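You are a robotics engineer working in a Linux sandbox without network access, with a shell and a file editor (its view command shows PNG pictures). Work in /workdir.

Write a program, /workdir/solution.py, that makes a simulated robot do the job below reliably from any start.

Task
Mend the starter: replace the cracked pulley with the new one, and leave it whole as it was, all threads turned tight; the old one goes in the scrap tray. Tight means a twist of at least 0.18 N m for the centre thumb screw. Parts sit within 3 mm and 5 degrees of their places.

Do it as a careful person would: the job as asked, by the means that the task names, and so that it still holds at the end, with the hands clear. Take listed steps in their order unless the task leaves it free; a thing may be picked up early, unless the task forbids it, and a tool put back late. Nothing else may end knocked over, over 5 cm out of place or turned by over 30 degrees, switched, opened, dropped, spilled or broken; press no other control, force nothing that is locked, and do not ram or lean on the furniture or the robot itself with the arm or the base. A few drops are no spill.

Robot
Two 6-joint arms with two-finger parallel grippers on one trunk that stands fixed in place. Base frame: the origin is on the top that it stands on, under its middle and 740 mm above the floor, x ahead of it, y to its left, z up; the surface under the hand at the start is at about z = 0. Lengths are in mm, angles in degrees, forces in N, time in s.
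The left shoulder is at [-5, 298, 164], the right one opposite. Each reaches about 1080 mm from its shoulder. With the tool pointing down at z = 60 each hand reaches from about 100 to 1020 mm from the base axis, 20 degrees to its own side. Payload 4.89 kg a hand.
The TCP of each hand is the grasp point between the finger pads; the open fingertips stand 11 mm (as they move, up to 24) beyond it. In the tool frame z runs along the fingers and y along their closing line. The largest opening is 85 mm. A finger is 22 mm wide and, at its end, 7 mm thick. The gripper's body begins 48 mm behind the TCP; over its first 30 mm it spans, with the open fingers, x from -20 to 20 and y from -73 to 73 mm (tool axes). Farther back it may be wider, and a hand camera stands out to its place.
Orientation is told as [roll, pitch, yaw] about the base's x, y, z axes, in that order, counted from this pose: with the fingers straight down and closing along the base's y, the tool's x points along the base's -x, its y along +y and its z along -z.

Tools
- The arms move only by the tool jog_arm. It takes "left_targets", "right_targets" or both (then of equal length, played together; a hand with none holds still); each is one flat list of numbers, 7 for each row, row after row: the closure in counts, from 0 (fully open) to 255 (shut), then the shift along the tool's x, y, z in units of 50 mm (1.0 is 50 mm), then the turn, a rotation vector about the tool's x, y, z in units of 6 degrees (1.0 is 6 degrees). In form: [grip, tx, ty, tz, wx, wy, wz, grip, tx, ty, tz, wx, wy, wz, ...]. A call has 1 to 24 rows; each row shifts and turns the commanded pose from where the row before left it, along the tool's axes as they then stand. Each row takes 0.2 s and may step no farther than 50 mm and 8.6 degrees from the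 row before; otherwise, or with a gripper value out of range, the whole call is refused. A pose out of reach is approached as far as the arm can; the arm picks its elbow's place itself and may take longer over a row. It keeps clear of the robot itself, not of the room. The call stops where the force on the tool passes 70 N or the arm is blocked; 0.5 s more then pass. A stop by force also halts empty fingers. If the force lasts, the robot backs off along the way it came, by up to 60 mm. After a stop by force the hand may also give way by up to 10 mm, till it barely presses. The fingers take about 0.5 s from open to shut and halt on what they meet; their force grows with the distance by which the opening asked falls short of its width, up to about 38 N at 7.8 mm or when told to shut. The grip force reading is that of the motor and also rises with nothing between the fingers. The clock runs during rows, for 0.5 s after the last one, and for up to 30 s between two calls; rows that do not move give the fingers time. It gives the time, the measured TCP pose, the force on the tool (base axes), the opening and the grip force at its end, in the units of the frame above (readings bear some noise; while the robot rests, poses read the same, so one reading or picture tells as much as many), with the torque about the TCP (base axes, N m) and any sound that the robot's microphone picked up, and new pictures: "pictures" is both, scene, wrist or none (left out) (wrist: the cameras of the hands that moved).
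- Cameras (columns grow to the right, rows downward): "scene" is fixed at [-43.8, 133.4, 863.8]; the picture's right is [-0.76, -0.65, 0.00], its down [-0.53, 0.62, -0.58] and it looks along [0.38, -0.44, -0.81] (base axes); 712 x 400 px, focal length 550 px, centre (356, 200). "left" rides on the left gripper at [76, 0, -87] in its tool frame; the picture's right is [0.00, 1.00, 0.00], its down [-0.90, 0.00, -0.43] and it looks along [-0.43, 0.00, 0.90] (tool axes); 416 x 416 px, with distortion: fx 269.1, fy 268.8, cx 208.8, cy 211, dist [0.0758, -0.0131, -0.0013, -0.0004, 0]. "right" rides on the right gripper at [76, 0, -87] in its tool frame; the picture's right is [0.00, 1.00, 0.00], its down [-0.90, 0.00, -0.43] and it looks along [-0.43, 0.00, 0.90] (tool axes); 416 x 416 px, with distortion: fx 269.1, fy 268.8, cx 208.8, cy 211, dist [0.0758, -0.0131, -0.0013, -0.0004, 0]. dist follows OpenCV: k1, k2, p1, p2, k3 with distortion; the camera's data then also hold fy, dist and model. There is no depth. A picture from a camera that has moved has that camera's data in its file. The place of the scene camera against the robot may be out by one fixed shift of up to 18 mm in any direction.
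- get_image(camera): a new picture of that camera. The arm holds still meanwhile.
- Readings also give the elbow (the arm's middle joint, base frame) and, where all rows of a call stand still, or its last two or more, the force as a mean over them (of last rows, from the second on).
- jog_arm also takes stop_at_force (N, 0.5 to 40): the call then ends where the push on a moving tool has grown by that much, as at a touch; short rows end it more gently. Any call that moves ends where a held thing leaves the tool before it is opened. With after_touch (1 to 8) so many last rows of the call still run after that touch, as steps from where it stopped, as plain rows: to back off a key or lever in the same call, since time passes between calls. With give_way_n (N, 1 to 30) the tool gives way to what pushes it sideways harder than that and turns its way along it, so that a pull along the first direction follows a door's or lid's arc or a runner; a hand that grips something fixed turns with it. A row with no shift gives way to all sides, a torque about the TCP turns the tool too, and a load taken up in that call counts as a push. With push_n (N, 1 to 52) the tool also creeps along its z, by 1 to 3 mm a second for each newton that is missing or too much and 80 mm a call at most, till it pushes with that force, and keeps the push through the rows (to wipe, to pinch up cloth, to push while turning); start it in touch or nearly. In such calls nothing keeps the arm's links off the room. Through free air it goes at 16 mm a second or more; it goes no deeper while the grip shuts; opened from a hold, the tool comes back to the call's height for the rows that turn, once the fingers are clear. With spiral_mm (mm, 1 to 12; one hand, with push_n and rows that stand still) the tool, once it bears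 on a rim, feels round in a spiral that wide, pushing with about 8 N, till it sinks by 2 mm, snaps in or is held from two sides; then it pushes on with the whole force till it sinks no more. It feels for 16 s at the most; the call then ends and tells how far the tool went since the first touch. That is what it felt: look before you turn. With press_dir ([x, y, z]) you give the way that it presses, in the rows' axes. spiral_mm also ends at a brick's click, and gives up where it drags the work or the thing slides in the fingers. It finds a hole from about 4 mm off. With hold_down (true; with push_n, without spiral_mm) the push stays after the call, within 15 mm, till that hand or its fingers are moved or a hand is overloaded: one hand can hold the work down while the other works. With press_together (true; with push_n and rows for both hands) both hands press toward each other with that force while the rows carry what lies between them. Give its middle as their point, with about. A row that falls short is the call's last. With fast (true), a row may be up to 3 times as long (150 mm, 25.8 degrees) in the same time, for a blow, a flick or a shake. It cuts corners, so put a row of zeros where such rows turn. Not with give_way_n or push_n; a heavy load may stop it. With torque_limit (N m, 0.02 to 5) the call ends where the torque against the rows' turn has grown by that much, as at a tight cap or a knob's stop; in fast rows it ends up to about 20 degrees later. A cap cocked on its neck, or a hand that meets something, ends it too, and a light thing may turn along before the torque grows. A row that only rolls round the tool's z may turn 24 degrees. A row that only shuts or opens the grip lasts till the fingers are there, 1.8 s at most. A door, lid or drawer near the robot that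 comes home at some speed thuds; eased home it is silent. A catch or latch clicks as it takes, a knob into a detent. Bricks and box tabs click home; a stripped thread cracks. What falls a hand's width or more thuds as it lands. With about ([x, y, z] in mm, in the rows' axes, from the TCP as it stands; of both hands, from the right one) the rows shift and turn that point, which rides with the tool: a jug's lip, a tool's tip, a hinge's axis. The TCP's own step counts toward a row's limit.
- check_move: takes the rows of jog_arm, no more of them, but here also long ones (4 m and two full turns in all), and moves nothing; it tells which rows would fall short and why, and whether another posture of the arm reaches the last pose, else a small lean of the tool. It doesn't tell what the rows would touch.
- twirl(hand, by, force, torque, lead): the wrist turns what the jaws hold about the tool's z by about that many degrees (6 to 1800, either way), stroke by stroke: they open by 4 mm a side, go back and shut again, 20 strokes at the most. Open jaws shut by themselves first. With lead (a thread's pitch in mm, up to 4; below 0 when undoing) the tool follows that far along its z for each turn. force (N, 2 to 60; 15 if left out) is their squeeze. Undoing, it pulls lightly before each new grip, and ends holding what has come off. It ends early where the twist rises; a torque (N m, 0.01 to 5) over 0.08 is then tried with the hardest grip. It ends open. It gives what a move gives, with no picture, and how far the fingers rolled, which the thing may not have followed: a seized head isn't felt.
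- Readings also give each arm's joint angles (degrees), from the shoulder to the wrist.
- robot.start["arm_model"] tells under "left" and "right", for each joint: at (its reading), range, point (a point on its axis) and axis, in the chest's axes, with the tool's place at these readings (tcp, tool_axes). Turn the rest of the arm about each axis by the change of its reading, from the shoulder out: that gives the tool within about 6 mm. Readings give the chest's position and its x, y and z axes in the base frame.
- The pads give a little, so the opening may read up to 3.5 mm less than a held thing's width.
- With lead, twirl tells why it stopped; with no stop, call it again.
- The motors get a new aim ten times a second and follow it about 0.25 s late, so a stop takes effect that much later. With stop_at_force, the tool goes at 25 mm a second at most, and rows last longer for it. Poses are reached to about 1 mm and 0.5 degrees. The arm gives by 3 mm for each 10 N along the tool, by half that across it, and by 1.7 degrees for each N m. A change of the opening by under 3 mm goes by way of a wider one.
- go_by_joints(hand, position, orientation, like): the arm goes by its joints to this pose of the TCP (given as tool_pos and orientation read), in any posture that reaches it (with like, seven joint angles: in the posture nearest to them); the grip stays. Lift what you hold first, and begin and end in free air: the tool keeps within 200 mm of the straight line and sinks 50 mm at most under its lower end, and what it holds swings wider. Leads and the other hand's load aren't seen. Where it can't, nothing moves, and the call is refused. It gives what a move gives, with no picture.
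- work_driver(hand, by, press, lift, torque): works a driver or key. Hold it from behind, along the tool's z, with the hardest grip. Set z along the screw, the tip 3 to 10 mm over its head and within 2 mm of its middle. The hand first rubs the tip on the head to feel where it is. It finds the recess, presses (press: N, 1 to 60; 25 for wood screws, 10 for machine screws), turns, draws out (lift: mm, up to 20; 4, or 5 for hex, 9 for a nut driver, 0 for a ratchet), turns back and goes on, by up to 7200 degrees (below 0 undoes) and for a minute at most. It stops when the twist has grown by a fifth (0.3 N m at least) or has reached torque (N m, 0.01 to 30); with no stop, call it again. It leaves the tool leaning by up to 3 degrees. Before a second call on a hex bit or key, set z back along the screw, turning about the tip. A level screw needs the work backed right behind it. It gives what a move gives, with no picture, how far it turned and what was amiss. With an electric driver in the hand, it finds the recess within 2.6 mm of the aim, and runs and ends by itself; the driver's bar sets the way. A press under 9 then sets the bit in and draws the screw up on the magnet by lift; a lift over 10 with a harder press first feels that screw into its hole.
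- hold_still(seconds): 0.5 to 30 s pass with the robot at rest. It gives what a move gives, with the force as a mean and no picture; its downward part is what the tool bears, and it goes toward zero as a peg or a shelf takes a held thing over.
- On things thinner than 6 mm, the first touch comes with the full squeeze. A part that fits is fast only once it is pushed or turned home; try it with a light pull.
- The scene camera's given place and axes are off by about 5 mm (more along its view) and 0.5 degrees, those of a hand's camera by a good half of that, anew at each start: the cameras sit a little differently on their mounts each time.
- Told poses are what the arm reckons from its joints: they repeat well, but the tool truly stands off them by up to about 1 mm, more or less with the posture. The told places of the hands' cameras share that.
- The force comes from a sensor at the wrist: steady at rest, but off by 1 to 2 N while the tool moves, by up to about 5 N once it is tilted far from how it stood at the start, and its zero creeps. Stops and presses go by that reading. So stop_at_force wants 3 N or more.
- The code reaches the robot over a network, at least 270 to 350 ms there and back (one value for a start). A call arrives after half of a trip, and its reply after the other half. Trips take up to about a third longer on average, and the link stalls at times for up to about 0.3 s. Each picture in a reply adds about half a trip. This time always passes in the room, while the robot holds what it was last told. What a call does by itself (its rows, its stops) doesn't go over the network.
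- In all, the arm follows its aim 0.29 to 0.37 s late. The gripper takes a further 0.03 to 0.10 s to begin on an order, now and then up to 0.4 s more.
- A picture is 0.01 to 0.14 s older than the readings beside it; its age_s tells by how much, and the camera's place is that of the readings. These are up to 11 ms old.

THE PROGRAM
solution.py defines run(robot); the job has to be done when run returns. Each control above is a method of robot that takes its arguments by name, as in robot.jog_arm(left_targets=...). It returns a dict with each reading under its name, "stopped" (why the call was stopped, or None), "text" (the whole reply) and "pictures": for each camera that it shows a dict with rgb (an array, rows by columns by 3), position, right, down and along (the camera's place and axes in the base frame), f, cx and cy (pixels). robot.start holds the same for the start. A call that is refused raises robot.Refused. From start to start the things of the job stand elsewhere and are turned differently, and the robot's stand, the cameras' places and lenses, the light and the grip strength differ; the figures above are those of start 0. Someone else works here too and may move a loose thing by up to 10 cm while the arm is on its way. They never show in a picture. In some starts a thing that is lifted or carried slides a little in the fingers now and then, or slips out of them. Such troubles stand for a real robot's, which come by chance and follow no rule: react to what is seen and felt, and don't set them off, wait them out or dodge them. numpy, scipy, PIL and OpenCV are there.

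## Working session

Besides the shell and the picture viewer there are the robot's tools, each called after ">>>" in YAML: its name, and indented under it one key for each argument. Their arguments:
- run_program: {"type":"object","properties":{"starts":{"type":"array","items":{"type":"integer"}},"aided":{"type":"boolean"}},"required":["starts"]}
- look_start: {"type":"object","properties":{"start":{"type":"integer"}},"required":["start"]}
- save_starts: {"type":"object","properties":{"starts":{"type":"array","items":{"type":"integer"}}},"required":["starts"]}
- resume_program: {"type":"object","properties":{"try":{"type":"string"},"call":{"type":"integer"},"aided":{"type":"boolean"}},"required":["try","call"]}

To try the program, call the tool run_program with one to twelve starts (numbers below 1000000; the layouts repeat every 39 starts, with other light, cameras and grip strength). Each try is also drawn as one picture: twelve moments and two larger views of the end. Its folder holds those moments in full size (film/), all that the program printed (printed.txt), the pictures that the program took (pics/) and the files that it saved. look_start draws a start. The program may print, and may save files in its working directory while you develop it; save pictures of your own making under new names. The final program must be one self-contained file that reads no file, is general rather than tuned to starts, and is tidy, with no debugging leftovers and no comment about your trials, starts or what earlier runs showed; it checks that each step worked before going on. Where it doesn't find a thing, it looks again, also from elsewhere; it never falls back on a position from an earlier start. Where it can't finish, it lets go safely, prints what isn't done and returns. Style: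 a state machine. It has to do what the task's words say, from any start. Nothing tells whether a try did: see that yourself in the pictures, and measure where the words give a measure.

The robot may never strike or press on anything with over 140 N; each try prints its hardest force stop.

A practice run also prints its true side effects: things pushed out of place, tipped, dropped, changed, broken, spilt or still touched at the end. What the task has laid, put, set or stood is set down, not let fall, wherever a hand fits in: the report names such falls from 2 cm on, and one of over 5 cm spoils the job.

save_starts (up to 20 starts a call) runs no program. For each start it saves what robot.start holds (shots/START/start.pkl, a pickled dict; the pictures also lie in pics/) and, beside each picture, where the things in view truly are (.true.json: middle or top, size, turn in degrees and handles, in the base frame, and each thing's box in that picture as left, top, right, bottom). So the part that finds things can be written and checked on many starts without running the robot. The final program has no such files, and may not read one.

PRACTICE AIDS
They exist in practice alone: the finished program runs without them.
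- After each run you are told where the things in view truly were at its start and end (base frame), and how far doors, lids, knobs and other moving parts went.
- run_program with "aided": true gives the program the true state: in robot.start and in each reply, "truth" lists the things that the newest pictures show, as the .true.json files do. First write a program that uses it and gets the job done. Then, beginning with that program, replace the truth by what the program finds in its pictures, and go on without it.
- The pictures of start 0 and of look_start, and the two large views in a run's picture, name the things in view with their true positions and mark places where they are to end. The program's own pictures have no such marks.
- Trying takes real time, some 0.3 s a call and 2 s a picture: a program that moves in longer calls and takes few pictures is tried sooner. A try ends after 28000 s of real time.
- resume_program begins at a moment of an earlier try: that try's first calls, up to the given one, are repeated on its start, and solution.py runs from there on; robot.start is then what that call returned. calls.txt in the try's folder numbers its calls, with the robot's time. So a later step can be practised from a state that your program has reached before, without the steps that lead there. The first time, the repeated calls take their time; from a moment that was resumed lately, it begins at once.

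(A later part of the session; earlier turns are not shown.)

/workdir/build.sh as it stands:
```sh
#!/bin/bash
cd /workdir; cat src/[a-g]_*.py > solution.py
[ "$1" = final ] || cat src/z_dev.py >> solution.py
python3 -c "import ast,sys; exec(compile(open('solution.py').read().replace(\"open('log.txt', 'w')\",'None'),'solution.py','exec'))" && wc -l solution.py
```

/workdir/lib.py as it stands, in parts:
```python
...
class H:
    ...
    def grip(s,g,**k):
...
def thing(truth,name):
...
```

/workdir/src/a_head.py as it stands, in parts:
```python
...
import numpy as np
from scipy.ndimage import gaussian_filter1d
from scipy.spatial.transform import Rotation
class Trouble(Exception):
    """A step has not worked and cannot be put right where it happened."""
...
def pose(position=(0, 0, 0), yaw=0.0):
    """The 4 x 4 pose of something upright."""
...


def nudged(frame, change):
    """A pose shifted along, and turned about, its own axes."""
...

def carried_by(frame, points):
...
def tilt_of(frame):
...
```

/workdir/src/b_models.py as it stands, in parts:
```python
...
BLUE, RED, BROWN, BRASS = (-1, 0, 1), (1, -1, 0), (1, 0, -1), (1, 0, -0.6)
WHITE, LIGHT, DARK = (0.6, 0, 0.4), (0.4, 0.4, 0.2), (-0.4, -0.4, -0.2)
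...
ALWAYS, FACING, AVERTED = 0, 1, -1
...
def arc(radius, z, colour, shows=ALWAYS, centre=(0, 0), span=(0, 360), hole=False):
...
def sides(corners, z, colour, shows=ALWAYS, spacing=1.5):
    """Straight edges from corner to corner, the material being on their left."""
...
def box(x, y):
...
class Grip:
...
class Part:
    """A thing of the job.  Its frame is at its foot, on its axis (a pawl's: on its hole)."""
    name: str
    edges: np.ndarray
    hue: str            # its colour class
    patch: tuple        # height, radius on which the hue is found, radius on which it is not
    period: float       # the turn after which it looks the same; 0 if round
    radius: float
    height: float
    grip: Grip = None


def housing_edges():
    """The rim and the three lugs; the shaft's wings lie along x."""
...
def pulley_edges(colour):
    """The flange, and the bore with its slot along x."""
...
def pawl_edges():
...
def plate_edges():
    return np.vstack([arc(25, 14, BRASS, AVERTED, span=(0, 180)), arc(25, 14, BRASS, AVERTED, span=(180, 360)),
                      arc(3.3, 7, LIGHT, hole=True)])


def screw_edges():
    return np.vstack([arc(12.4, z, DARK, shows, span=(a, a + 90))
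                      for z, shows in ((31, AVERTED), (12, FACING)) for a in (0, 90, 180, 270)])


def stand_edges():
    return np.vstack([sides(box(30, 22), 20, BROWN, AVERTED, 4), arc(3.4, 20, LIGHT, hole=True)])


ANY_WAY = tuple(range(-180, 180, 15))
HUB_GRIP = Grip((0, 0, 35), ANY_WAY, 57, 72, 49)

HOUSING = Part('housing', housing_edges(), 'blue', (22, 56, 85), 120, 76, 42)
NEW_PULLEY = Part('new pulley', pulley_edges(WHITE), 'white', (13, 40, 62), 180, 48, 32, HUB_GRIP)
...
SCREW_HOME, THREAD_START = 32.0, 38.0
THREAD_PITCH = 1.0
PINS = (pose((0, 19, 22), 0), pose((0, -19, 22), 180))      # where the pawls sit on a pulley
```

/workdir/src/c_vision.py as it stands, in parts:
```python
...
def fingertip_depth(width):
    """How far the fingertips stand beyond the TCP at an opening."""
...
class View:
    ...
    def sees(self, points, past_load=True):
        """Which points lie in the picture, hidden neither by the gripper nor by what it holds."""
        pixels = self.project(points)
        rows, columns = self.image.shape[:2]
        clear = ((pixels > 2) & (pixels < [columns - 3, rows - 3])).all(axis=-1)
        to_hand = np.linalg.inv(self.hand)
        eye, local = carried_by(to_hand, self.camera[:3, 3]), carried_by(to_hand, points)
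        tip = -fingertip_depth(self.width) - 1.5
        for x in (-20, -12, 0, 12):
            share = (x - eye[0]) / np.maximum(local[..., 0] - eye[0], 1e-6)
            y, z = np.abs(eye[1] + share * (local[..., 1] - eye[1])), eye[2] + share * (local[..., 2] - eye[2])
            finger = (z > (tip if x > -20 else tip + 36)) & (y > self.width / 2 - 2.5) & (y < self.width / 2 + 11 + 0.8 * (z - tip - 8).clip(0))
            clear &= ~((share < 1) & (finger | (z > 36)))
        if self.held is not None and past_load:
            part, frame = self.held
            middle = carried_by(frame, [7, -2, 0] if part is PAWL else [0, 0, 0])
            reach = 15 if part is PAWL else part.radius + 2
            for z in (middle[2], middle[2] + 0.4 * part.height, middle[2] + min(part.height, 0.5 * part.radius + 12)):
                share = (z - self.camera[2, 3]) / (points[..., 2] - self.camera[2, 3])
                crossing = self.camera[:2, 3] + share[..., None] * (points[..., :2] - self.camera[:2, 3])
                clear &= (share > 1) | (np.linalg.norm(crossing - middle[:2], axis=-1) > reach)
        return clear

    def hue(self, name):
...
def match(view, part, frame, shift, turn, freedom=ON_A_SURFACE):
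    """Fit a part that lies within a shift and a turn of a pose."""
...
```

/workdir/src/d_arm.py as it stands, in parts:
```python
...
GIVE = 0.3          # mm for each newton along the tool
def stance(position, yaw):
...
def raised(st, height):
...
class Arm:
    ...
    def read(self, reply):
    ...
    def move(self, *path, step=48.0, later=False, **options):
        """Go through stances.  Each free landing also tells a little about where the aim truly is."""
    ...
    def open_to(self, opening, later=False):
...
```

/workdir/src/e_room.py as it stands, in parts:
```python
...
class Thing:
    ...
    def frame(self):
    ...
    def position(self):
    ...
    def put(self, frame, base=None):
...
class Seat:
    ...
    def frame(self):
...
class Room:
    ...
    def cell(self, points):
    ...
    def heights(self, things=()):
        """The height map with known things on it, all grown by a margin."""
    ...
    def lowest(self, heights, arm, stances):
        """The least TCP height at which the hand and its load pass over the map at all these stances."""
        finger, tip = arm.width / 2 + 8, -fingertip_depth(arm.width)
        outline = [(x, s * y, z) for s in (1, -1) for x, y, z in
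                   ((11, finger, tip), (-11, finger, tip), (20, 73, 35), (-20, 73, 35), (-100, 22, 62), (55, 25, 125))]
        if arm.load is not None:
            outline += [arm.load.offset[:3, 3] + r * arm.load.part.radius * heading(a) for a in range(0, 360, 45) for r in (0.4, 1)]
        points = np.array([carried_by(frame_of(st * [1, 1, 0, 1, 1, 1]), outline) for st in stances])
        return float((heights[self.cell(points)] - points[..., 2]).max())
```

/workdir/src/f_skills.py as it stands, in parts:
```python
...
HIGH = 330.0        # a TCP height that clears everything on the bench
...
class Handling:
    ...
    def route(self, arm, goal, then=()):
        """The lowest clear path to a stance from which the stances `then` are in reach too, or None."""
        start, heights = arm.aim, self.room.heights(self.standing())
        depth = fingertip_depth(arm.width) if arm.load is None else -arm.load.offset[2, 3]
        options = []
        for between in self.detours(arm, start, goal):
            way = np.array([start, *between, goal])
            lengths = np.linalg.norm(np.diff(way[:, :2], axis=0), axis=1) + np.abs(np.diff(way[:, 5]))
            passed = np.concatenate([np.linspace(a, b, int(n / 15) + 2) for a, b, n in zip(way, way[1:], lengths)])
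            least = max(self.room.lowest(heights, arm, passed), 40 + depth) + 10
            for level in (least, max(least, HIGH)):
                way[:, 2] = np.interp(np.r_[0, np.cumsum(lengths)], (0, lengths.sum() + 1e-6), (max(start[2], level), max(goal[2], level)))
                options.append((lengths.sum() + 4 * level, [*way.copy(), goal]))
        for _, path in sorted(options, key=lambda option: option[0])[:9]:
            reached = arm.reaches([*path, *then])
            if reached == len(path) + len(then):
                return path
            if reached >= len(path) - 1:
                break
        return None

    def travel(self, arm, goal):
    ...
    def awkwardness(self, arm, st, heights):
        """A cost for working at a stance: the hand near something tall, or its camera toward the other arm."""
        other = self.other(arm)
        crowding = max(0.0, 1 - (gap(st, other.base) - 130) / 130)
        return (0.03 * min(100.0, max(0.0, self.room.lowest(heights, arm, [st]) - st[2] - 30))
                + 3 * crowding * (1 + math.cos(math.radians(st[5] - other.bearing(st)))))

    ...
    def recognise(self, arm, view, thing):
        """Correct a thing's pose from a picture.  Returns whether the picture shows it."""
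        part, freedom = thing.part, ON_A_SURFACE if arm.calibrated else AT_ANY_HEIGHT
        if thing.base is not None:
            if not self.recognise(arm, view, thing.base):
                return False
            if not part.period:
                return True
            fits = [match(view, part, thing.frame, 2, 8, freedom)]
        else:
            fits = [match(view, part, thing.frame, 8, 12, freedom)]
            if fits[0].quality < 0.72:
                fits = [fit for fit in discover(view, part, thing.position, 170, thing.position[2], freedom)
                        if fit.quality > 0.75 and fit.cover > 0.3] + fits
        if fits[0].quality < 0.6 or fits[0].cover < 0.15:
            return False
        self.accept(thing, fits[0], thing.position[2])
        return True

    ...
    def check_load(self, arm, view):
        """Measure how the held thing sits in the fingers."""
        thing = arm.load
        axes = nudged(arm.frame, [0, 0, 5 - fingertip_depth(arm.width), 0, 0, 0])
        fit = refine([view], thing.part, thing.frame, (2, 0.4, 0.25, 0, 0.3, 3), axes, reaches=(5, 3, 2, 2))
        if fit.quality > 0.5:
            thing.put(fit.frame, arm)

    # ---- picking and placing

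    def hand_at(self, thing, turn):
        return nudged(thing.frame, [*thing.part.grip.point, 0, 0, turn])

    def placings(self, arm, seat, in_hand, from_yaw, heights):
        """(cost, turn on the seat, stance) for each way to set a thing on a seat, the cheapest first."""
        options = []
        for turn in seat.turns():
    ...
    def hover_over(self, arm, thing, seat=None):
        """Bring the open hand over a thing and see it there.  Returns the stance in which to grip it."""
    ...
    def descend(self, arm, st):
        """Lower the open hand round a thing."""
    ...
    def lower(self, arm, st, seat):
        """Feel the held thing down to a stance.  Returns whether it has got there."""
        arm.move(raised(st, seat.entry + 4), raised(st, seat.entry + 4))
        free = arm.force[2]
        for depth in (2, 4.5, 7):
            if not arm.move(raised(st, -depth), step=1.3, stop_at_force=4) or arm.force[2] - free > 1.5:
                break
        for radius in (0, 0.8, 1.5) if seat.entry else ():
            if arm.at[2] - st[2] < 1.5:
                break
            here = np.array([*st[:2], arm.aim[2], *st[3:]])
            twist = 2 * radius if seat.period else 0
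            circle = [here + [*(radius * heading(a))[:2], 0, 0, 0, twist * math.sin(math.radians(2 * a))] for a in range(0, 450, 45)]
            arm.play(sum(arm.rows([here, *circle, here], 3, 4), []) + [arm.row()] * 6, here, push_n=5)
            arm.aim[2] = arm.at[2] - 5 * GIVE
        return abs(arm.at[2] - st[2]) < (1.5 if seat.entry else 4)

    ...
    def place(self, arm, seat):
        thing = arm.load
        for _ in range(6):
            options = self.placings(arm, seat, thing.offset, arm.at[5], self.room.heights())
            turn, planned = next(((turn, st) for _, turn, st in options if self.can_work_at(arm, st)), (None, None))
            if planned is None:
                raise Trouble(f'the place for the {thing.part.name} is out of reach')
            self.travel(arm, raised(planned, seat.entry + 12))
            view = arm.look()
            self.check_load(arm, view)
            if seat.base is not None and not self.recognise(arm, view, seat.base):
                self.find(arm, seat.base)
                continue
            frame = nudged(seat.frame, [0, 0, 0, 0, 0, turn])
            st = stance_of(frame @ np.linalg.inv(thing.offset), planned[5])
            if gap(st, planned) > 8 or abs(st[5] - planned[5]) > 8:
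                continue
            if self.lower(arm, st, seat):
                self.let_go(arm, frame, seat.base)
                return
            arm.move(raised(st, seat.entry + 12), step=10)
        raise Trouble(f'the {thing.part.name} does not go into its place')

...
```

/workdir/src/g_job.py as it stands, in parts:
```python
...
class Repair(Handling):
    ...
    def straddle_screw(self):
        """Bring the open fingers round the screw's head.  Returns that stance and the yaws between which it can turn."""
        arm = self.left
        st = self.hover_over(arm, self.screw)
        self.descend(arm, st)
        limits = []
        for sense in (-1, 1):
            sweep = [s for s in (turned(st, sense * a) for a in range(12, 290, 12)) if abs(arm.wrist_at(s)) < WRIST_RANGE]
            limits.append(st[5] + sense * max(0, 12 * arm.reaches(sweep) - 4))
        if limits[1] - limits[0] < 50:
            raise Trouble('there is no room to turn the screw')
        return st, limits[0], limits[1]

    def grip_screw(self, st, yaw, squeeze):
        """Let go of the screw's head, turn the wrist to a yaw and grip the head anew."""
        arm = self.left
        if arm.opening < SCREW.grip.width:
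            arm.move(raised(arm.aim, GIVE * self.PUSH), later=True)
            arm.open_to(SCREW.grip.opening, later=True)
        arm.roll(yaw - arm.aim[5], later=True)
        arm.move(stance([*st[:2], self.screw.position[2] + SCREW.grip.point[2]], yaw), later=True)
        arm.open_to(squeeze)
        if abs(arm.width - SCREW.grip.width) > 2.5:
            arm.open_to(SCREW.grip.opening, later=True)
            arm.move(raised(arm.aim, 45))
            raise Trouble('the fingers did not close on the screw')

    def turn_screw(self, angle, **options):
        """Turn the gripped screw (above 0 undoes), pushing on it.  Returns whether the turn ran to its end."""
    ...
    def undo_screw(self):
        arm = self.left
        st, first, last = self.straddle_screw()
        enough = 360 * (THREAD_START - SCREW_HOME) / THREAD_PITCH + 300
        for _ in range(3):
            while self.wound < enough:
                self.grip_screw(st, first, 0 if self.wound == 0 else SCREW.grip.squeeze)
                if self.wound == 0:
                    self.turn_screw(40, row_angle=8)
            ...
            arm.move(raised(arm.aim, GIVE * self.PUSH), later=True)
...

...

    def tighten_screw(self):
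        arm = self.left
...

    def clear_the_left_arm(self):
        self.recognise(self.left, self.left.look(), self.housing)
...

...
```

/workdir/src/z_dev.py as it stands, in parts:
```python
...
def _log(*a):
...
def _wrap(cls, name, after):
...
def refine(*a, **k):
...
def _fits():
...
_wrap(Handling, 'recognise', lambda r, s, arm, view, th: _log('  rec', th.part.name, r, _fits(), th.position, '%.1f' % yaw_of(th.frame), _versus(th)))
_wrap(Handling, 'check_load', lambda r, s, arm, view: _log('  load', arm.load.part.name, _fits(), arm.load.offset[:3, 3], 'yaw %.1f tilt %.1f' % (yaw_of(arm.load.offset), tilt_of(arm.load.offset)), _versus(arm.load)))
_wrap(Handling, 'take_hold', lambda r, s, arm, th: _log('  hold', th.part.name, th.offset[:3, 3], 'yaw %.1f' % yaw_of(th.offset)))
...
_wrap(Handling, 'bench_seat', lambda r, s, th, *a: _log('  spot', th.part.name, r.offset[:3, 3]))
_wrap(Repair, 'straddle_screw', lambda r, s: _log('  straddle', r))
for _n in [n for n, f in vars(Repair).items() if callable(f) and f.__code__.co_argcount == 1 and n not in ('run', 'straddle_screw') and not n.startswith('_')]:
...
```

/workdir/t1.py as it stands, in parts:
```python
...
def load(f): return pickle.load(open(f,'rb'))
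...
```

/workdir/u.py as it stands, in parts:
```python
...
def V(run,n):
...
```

View /workdir/v/a.png

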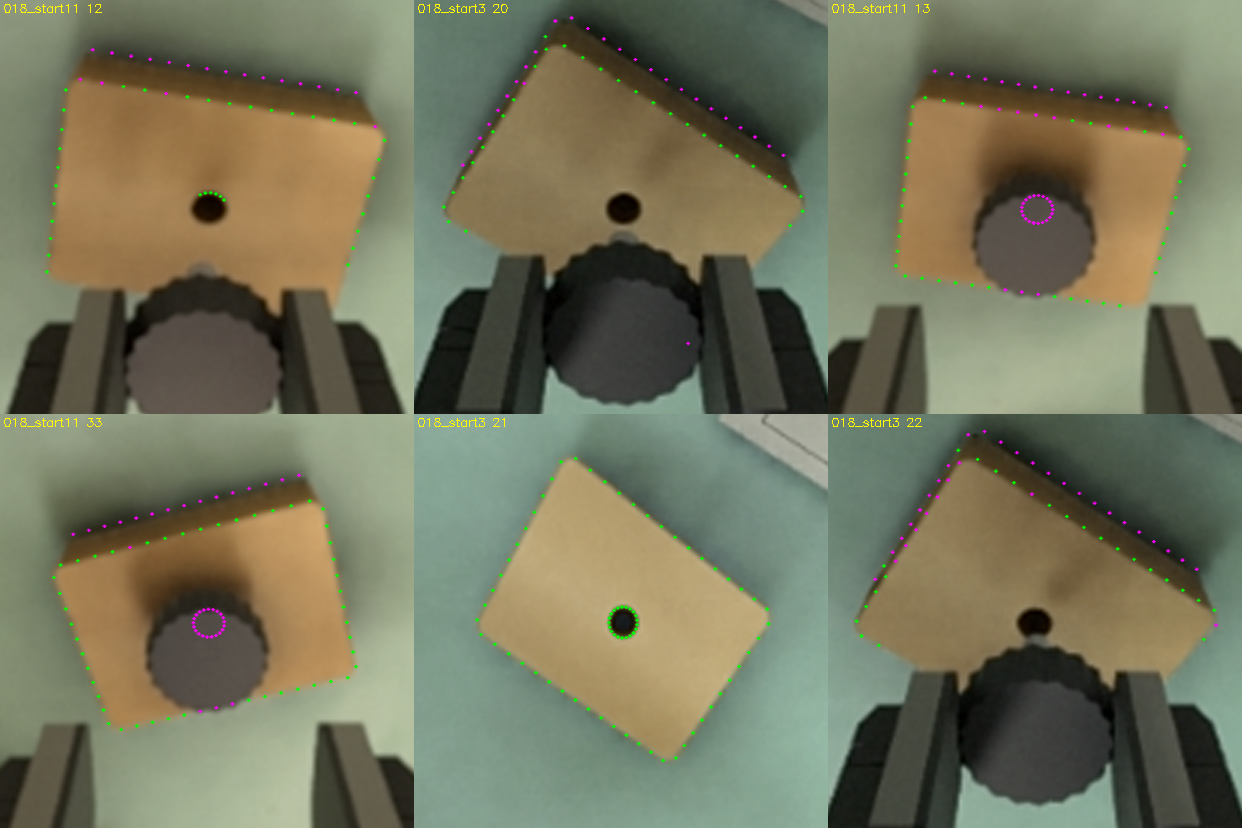

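```bash
cd /workdir && python3 - <<'EOF'
import re
def sub(f,a,b,n=1):
    s=open(f).read(); assert s.count(a)>=1,(f,a); open(f,'w').write(s.replace(a,b) if n==0 else s.replace(a,b,n))
f='src/b_models.py'
sub(f,'''    radius: float
    height: float
    grip: Grip = None
''','''    body: tuple         # (height, radius) of discs that together hide what it hides
    grip: Grip = None
    middle: tuple = (0, 0)

    @property
    def radius(self):
        return max(radius for _, radius in self.body) + math.hypot(*self.middle)

    @property
    def height(self):
        return self.body[-1][0]
''')
sub(f,'''    return np.vstack([arc(25, 14, BRASS, AVERTED, span=(0, 180)), arc(25, 14, BRASS, AVERTED, span=(180, 360)),
                      arc(3.3, 7, LIGHT, hole=True)])''','''    return np.vstack([*(arc(25.1, z, BRASS, shows, span=(a, a + 180)) for z, shows in ((14, AVERTED), (5.3, FACING)) for a in (0, 180)),
                      arc(3.7, 7, LIGHT, hole=True)])''')
sub(f,'''arc(12.4, z, DARK, shows, span=(a, a + 90))
                      for z, shows in ((31, AVERTED), (12, FACING))''','''arc(12.5, z, DARK, shows, span=(a, a + 90))
                      for z, shows in ((31, AVERTED), (23, FACING))''')
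sub(f,"sides(box(30, 22), 20, BROWN, AVERTED, 4), arc(3.4, 20, LIGHT, hole=True)","sides(box(30, 22), 20, BROWN, ALWAYS, 4), arc(3.5, 20, LIGHT, hole=True)")
s=open(f).read()
a=s.index("HOUSING = Part"); b=s.index("MAT_TOP")
s=s[:a]+'''PULLEY_BODY = ((0, 48), (13, 48), (22, 29), (32, 22))

HOUSING = Part('housing', housing_edges(), 'blue', (22, 56, 85), 120, ((22, 76), (42, 9)))
NEW_PULLEY = Part('new pulley', pulley_edges(WHITE), 'white', (13, 40, 62), 180, PULLEY_BODY, HUB_GRIP)
OLD_PULLEY = Part('cracked pulley', pulley_edges(BROWN), 'brown', (13, 40, 62), 180, PULLEY_BODY, HUB_GRIP)
PAWL = Part('pawl', pawl_edges(), 'red', (8, 3, 19), 360, ((0, 13), (10, 13)),
            Grip((7.0, -2.0, 26.5), (-106, 74), 26.5, 38, 21.5), (7, -2))
PLATE = Part('friction plate', plate_edges(), 'brass', (12, 19, 36), 0, ((5, 25), (14, 25)), Grip((0, 0, 26.5), ANY_WAY, 50, 64, 43))
SCREW = Part('thumb screw', screw_edges(), 'black', (27, 7, 24), 0, ((0, 3), (6, 3), (12, 6), (23, 13), (31, 13)),
             Grip((0, 0, 40.5), ANY_WAY, 26, 36, 19))
STAND = Part('screw stand', stand_edges(), 'brown', (20, 15, 50), 180, ((20, 38),))
TRAY = Part('scrap tray', sides(box(75, 75), 28, RED, AVERTED, 8), 'red', (16, 62, 120), 90, ((28, 106),))

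'''+s[b:]
s=s.replace("HUB_GRIP = Grip((0, 0, 35), ANY_WAY, 57, 72, 49)\n\n","HUB_GRIP = Grip((0, 0, 35), ANY_WAY, 57, 72, 49)\n")
open(f,'w').write(s)

f='src/c_vision.py'
s=open(f).read()
a=s.index("            middle = carried_by(frame, [7, -2, 0]"); b=s.index("        return clear\n")
s=s[:a]+'''            for z, radius in part.body:
                middle = carried_by(frame, [*part.middle, z])
                share = (middle[2] - self.camera[2, 3]) / (points[..., 2] - self.camera[2, 3])
                crossing = self.camera[:2, 3] + share[..., None] * (points[..., :2] - self.camera[:2, 3])
                clear &= (share > 1) | (np.linalg.norm(crossing - middle[:2], axis=-1) > radius + 1.5)
'''+s[b:]
open(f,'w').write(s)

f='src/e_room.py'
sub(f,'''"""The least TCP height at which the hand and its load pass over the map at all these stances."""''','''"""For each stance, the least TCP height at which the hand and its load clear the map."""''')
sub(f,"return float((heights[self.cell(points)] - points[..., 2]).max())","return (heights[self.cell(points)] - points[..., 2]).max(axis=1)")

f='src/f_skills.py'
s=open(f).read()
a=s.index("            lengths = np.linalg.norm(np.diff(way[:, :2]"); b=s.index("        for _, path in sorted(options")
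s=s[:a]+'''            run = np.cumsum([0, *(np.linalg.norm(np.diff(way[:, :2], axis=0), axis=1) + np.abs(np.diff(way[:, 5])) + 1e-3)])
            marks = np.union1d(run, np.arange(0, run[-1], 15))
            passed = np.column_stack([np.interp(marks, run, column) for column in way.T])
            clear = maximum_filter1d(np.maximum(self.room.lowest(heights, arm, passed), 38 + depth) + 10, 3)
            clear[[0, -1]] = np.maximum(clear[[0, -1]], (start[2], goal[2]))
            for floor in (clear, np.maximum(clear, HIGH)):
                corners = taut_line(marks, floor)
                passed[:, 2] = np.interp(marks, marks[corners], floor[corners])
                options.append((run[-1] + 4 * floor.max(), [*passed[np.union1d(corners, np.searchsorted(marks, run))], goal]))
'''+s[b:]
s=s.replace("self.room.lowest(heights, arm, [st]) - st[2]","self.room.lowest(heights, arm, [st])[0] - st[2]")
s=s.replace('''            if reached >= len(path) - 1:
                break''','''            if reached >= len(path) or reached == len(path) - 1 and path[-2][2] > goal[2]:
                break''')
s=s.replace('''            fits = [match(view, part, thing.frame, 2, 8, freedom)]
        else:''','''            fits = [match(view, part, thing.frame, 2, 8, freedom) if part is PAWL else
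                    refine([view], part, thing.frame, (0.5, 0.5, 0.2, 0, 0, 1.5))]
        else:''')
s=s.replace('''        fit = refine([view], thing.part, thing.frame, (2, 0.4, 0.25, 0, 0.3, 3), axes, reaches=(5, 3, 2, 2))''','''        fit = refine([view], thing.part, thing.frame, (0.5, 0.4, 3, 0, 0.5, 2), axes, reaches=(7, 5, 3, 2, 2))''')
s=s.replace('''        arm.move(raised(st, seat.entry + 4), raised(st, seat.entry + 4))
        free''','''        if not arm.move(np.array([*st[:2], arm.aim[2], *st[3:]]), raised(st, seat.entry + 4), step=5, stop_at_force=7):
            return False
        free''')
s=s.replace("if arm.at[2] - st[2] < 1.5:\n                break","if arm.at[2] - st[2] < 2:\n                break")
s=s.replace("< (1.5 if seat.entry else 4)","< (2 if seat.entry else 6)")
s=s.replace('''            self.travel(arm, raised(planned, seat.entry + 12))''','''            hover = max(seat.entry + 12, 48 - seat.frame[2, 3])
            self.travel(arm, raised(planned, hover))''')
s=s.replace("arm.move(raised(st, seat.entry + 12), step=10)","arm.move(raised(st, hover), step=10)")
open(f,'w').write(s)
sub('src/a_head.py','import gaussian_filter1d','import gaussian_filter1d, maximum_filter1d')
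open('src/a_head.py','a').write('''def taut_line(x, y):
    """The indices of the points on which a string rests that is stretched over them all."""
    corners = []
    for i in range(len(x)):
        while len(corners) > 1 and y[corners[-1]] <= np.interp(x[corners[-1]], x[[corners[-2], i]], y[[corners[-2], i]]) + 1e-6:
            corners.pop()
        corners.append(i)
    return corners


''')

f='src/g_job.py'
s=open(f).read()
s=s.replace('''        st = self.hover_over(arm, self.screw)
        self.descend(arm, st)''','''        st = self.hover_over(arm, self.screw)
        st[2] = self.housing.position[2] + THREAD_START + SCREW.grip.point[2]
        self.descend(arm, st)''')
s=s.replace("arm.move(stance([*st[:2], self.screw.position[2] + SCREW.grip.point[2]], yaw), later=True)","arm.move(stance(st[:3], yaw), later=True)")
a=s.index("    def tighten_screw"); b=s.index("    def clear_the_left_arm")
s=s[:a]+'''    def run_screw_in(self, st, first, last):
        """Turn the screw in, briskly at first, until it begins to bear."""
        arm = self.left
        while self.wound < FULL_TRAVEL + 1200:
            self.grip_screw(st, first, SCREW.grip.squeeze)
            brisk = min(first - last, FULL_TRAVEL - 330 - self.wound)
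            if brisk > 10 and not self.turn_screw(-brisk, torque_limit=0.12):
                return
            if arm.aim[5] > last + 10 and not self.turn_screw(last - arm.aim[5], row_angle=7, torque_limit=0.09):
                return
        raise Trouble('the screw does not get tight')

    def pull_screw_tight(self, st, first, last):
        """Turn the screw on by small steps with the hardest grip.  Returns the twists that it took."""
        arm = self.left
        self.grip_screw(st, first, 0)
        twists = [0.0]
        while arm.aim[5] > last + 5 and twists[-1] < self.TIGHT_AIM and sum(twist > 0.15 for twist in twists) < 6:
            self.turn_screw(-5, after=4)
            twists.append(arm.twist)
            if len(twists) > 6 and max(twists) < 0.07:
                break
        return twists

    def tighten_screw(self):
        arm = self.left
        st, last, first = self.straddle_screw()
        twist = 0.0
        while twist < 0.07:
            self.run_screw_in(st, first, last)
            twist = max(self.pull_screw_tight(st, first, last))
        arm.move(raised(arm.aim, GIVE * self.PUSH), later=True)
        arm.open_to(SCREW.grip.opening, later=True)
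        arm.move(raised(arm.aim, 60))
        if twist < self.TIGHT:
            raise Trouble(f'the screw took a twist of only {twist:.2f} N m')
        return self.clear_the_left_arm

'''+s[b:]
s=s.replace("enough = 360 * (THREAD_START - SCREW_HOME) / THREAD_PITCH + 300","enough = FULL_TRAVEL + 300")
open(f,'w').write(s)
sub('src/b_models.py',"THREAD_PITCH = 1.0\n","THREAD_PITCH = 1.0\nFULL_TRAVEL = 360 * (THREAD_START - SCREW_HOME) / THREAD_PITCH\n")
sub('src/z_dev.py',"_wrap(Repair, 'straddle_screw'","_wrap(Repair, 'pull_screw_tight', lambda r, s, *a: _log('  twists', r, 'wound %.0f' % s.wound))\n_wrap(Repair, 'straddle_screw'")
EOF
./build.sh && cat > x1.py <<'EOF'
from u import *
for run,ns in (('018_start3',(12,14,16,18,20,22,24,26,30,32,50)),('018_start11',(11,12,15,19,22,25,26,29,32,34))):
  prior=None
  for n in ns:
    v=V(run,n); part,fr=v.held
    if run.endswith('t3'):
        if prior is None: prior=np.linalg.inv(v.hand)@fr
        fr=v.hand@prior
    axes=nudged(v.hand,[0,0,5-fingertip_depth(v.width),0,0,0])
    f=refine([v],part,fr,(0.5,0.4,3,0,0.5,2),axes,reaches=(7,5,3,2,2))
    print(run,n,part.name,'%.2f/%.2f'%(f.quality,f.cover),(np.linalg.inv(v.hand)@f.frame)[:3,3],(np.linalg.inv(v.hand)@fr)[:3,3],'%.1f'%tilt_of(f.frame), end=' ')
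    if part is SCREW and n!=34:
        st=[b for a,b in v.things if a is STAND][0]; f=match(v,STAND,st,8,12); print('stand %.2f/%.2f'%(f.quality,f.cover),f.frame[:3,3],end='')
    print()
EOF
python3 x1.py
```

```text
1313 solution.py
018_start3 12 thumb screw 1.00/0.36 [  0.26  -0.23 -44.83] [ -0.   -0.  -45.1] 0.2 stand 0.96/0.62 [ 294.83 -230.32    0.03]
018_start3 14 thumb screw 0.97/0.36 [  0.27  -0.24 -44.84] [ -0.   -0.  -45.1] 0.2 stand 0.98/0.62 [ 294.87 -230.15    0.04]
018_start3 16 thumb screw 0.97/0.36 [  0.27  -0.24 -44.83] [ -0.    0.  -45.1] 0.3 stand 0.91/0.62 [ 294.83 -230.19    0.04]
018_start3 18 thumb screw 1.00/0.36 [  0.26  -0.24 -44.81] [ -0.   -0.  -45.1] 0.3 stand 1.00/0.62 [ 295.05 -230.1     0.04]
018_start3 20 thumb screw 0.97/0.36 [  0.27  -0.24 -44.83] [ -0.   -0.  -45.1] 0.2 stand 0.98/0.62 [ 295.04 -230.07    0.03]
018_start3 22 thumb screw 1.00/0.36 [  0.2   -0.22 -48.58] [ -0.   -0.  -45.1] 0.3 stand 1.00/0.62 [ 294.72 -229.94    0.04]
018_start3 24 thumb screw 1.00/0.36 [  0.22  -0.24 -48.61] [ -0.    0.  -45.1] 0.2 stand 1.00/0.64 [ 294.75 -230.27    0.03]
018_start3 26 thumb screw 1.00/0.36 [  0.26  -0.23 -48.66] [ -0.   -0.  -45.1] 0.2 stand 1.00/0.64 [ 294.97 -230.35    0.04]
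018_start3 30 thumb screw 0.97/0.36 [  0.14  -0.24 -49.84] [  0.   -0.  -45.1] 0.2 stand 0.98/0.64 [ 295.03 -230.14    0.01]
018_start3 32 thumb screw 0.97/0.36 [  0.16  -0.25 -49.86] [  0.    0.  -45.1] 0.2 stand 1.00/0.64 [ 294.88 -230.24    0.04]
018_start3 50 thumb screw 1.00/0.36 [  0.13  -0.23 -49.81] [ -0.   -0.  -45.1] 0.2 stand 0.98/0.63 [ 294.95 -230.1     0.02]
018_start11 11 thumb screw 0.97/0.36 [  0.29   0.49 -45.6 ] [ -0.    0.  -44.9] 0.1 stand 0.98/0.56 [ 395.17 -129.9     0.  ]
018_start11 12 thumb screw 1.00/0.36 [  0.31   0.5  -45.61] [  0.    0.  -44.9] 0.0 stand 0.98/0.75 [ 395.4  -129.91   -0.02]
018_start11 15 friction plate 0.96/0.50 [  0.54   0.41 -27.05] [  0.45  -0.   -27.  ] 0.1 
018_start11 19 cracked pulley 0.96/0.62 [  0.15   0.43 -35.39] [  0.48   0.   -35.4 ] 0.3 
018_start11 22 new pulley 1.00/0.61 [ -0.27   0.34 -34.35] [ -0.27   0.   -34.5 ] 0.4 
018_start11 25 pawl 0.94/0.56 [  0.01  -6.89 -27.  ] [ -0.09  -7.28 -26.31] 0.3 
018_start11 26 pawl 0.89/0.56 [ -0.41  -6.87 -26.48] [ -0.47  -6.86 -26.34] 0.2 
018_start11 29 pawl 0.97/0.56 [ -0.22   7.71 -26.7 ] [ -0.19   7.28 -26.71] 0.3 
018_start11 32 friction plate 0.90/0.47 [  0.09   0.37 -26.15] [ -0.03  -0.   -26.4 ] 0.1 
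018_start11 34 thumb screw 0.58/0.33 [ -1.27   0.32 -42.46] [  0.38   0.   -46.8 ] 0.7 
```

```bash
cd /workdir && python3 - <<'EOF'
f='src/f_skills.py'
s=open(f).read()
a=s.index("        fit = refine([view], thing.part, thing.frame, (0.5, 0.4, 3"); b=s.index("    # ---- picking and placing")
s=s[:a]+'''        fits = [(refine([view], thing.part, pose((0, 0, -slid)) @ thing.frame, (0.5, 0.4, 1.5, 0, 0.5, 2), axes, reaches=(3, 2, 2)), slid)
                for slid in range(0, 14, 2)]
        fit, _ = max(fits, key=lambda pair: pair[0].quality - 0.015 * pair[1])
        if fit.quality > 0.4:
            thing.put(fit.frame, arm)
        return fit.quality

'''+s[b:]
open(f,'w').write(s)
f='src/z_dev.py'
s=open(f).read()
s=s.replace("_log('  load', arm.load.part.name, _fits(),","_log('  load', arm.load.part.name, _fits() and '%.2f' % r,")
open(f,'w').write(s)
EOF
./build.sh
```

```text
1316 solution.py
```

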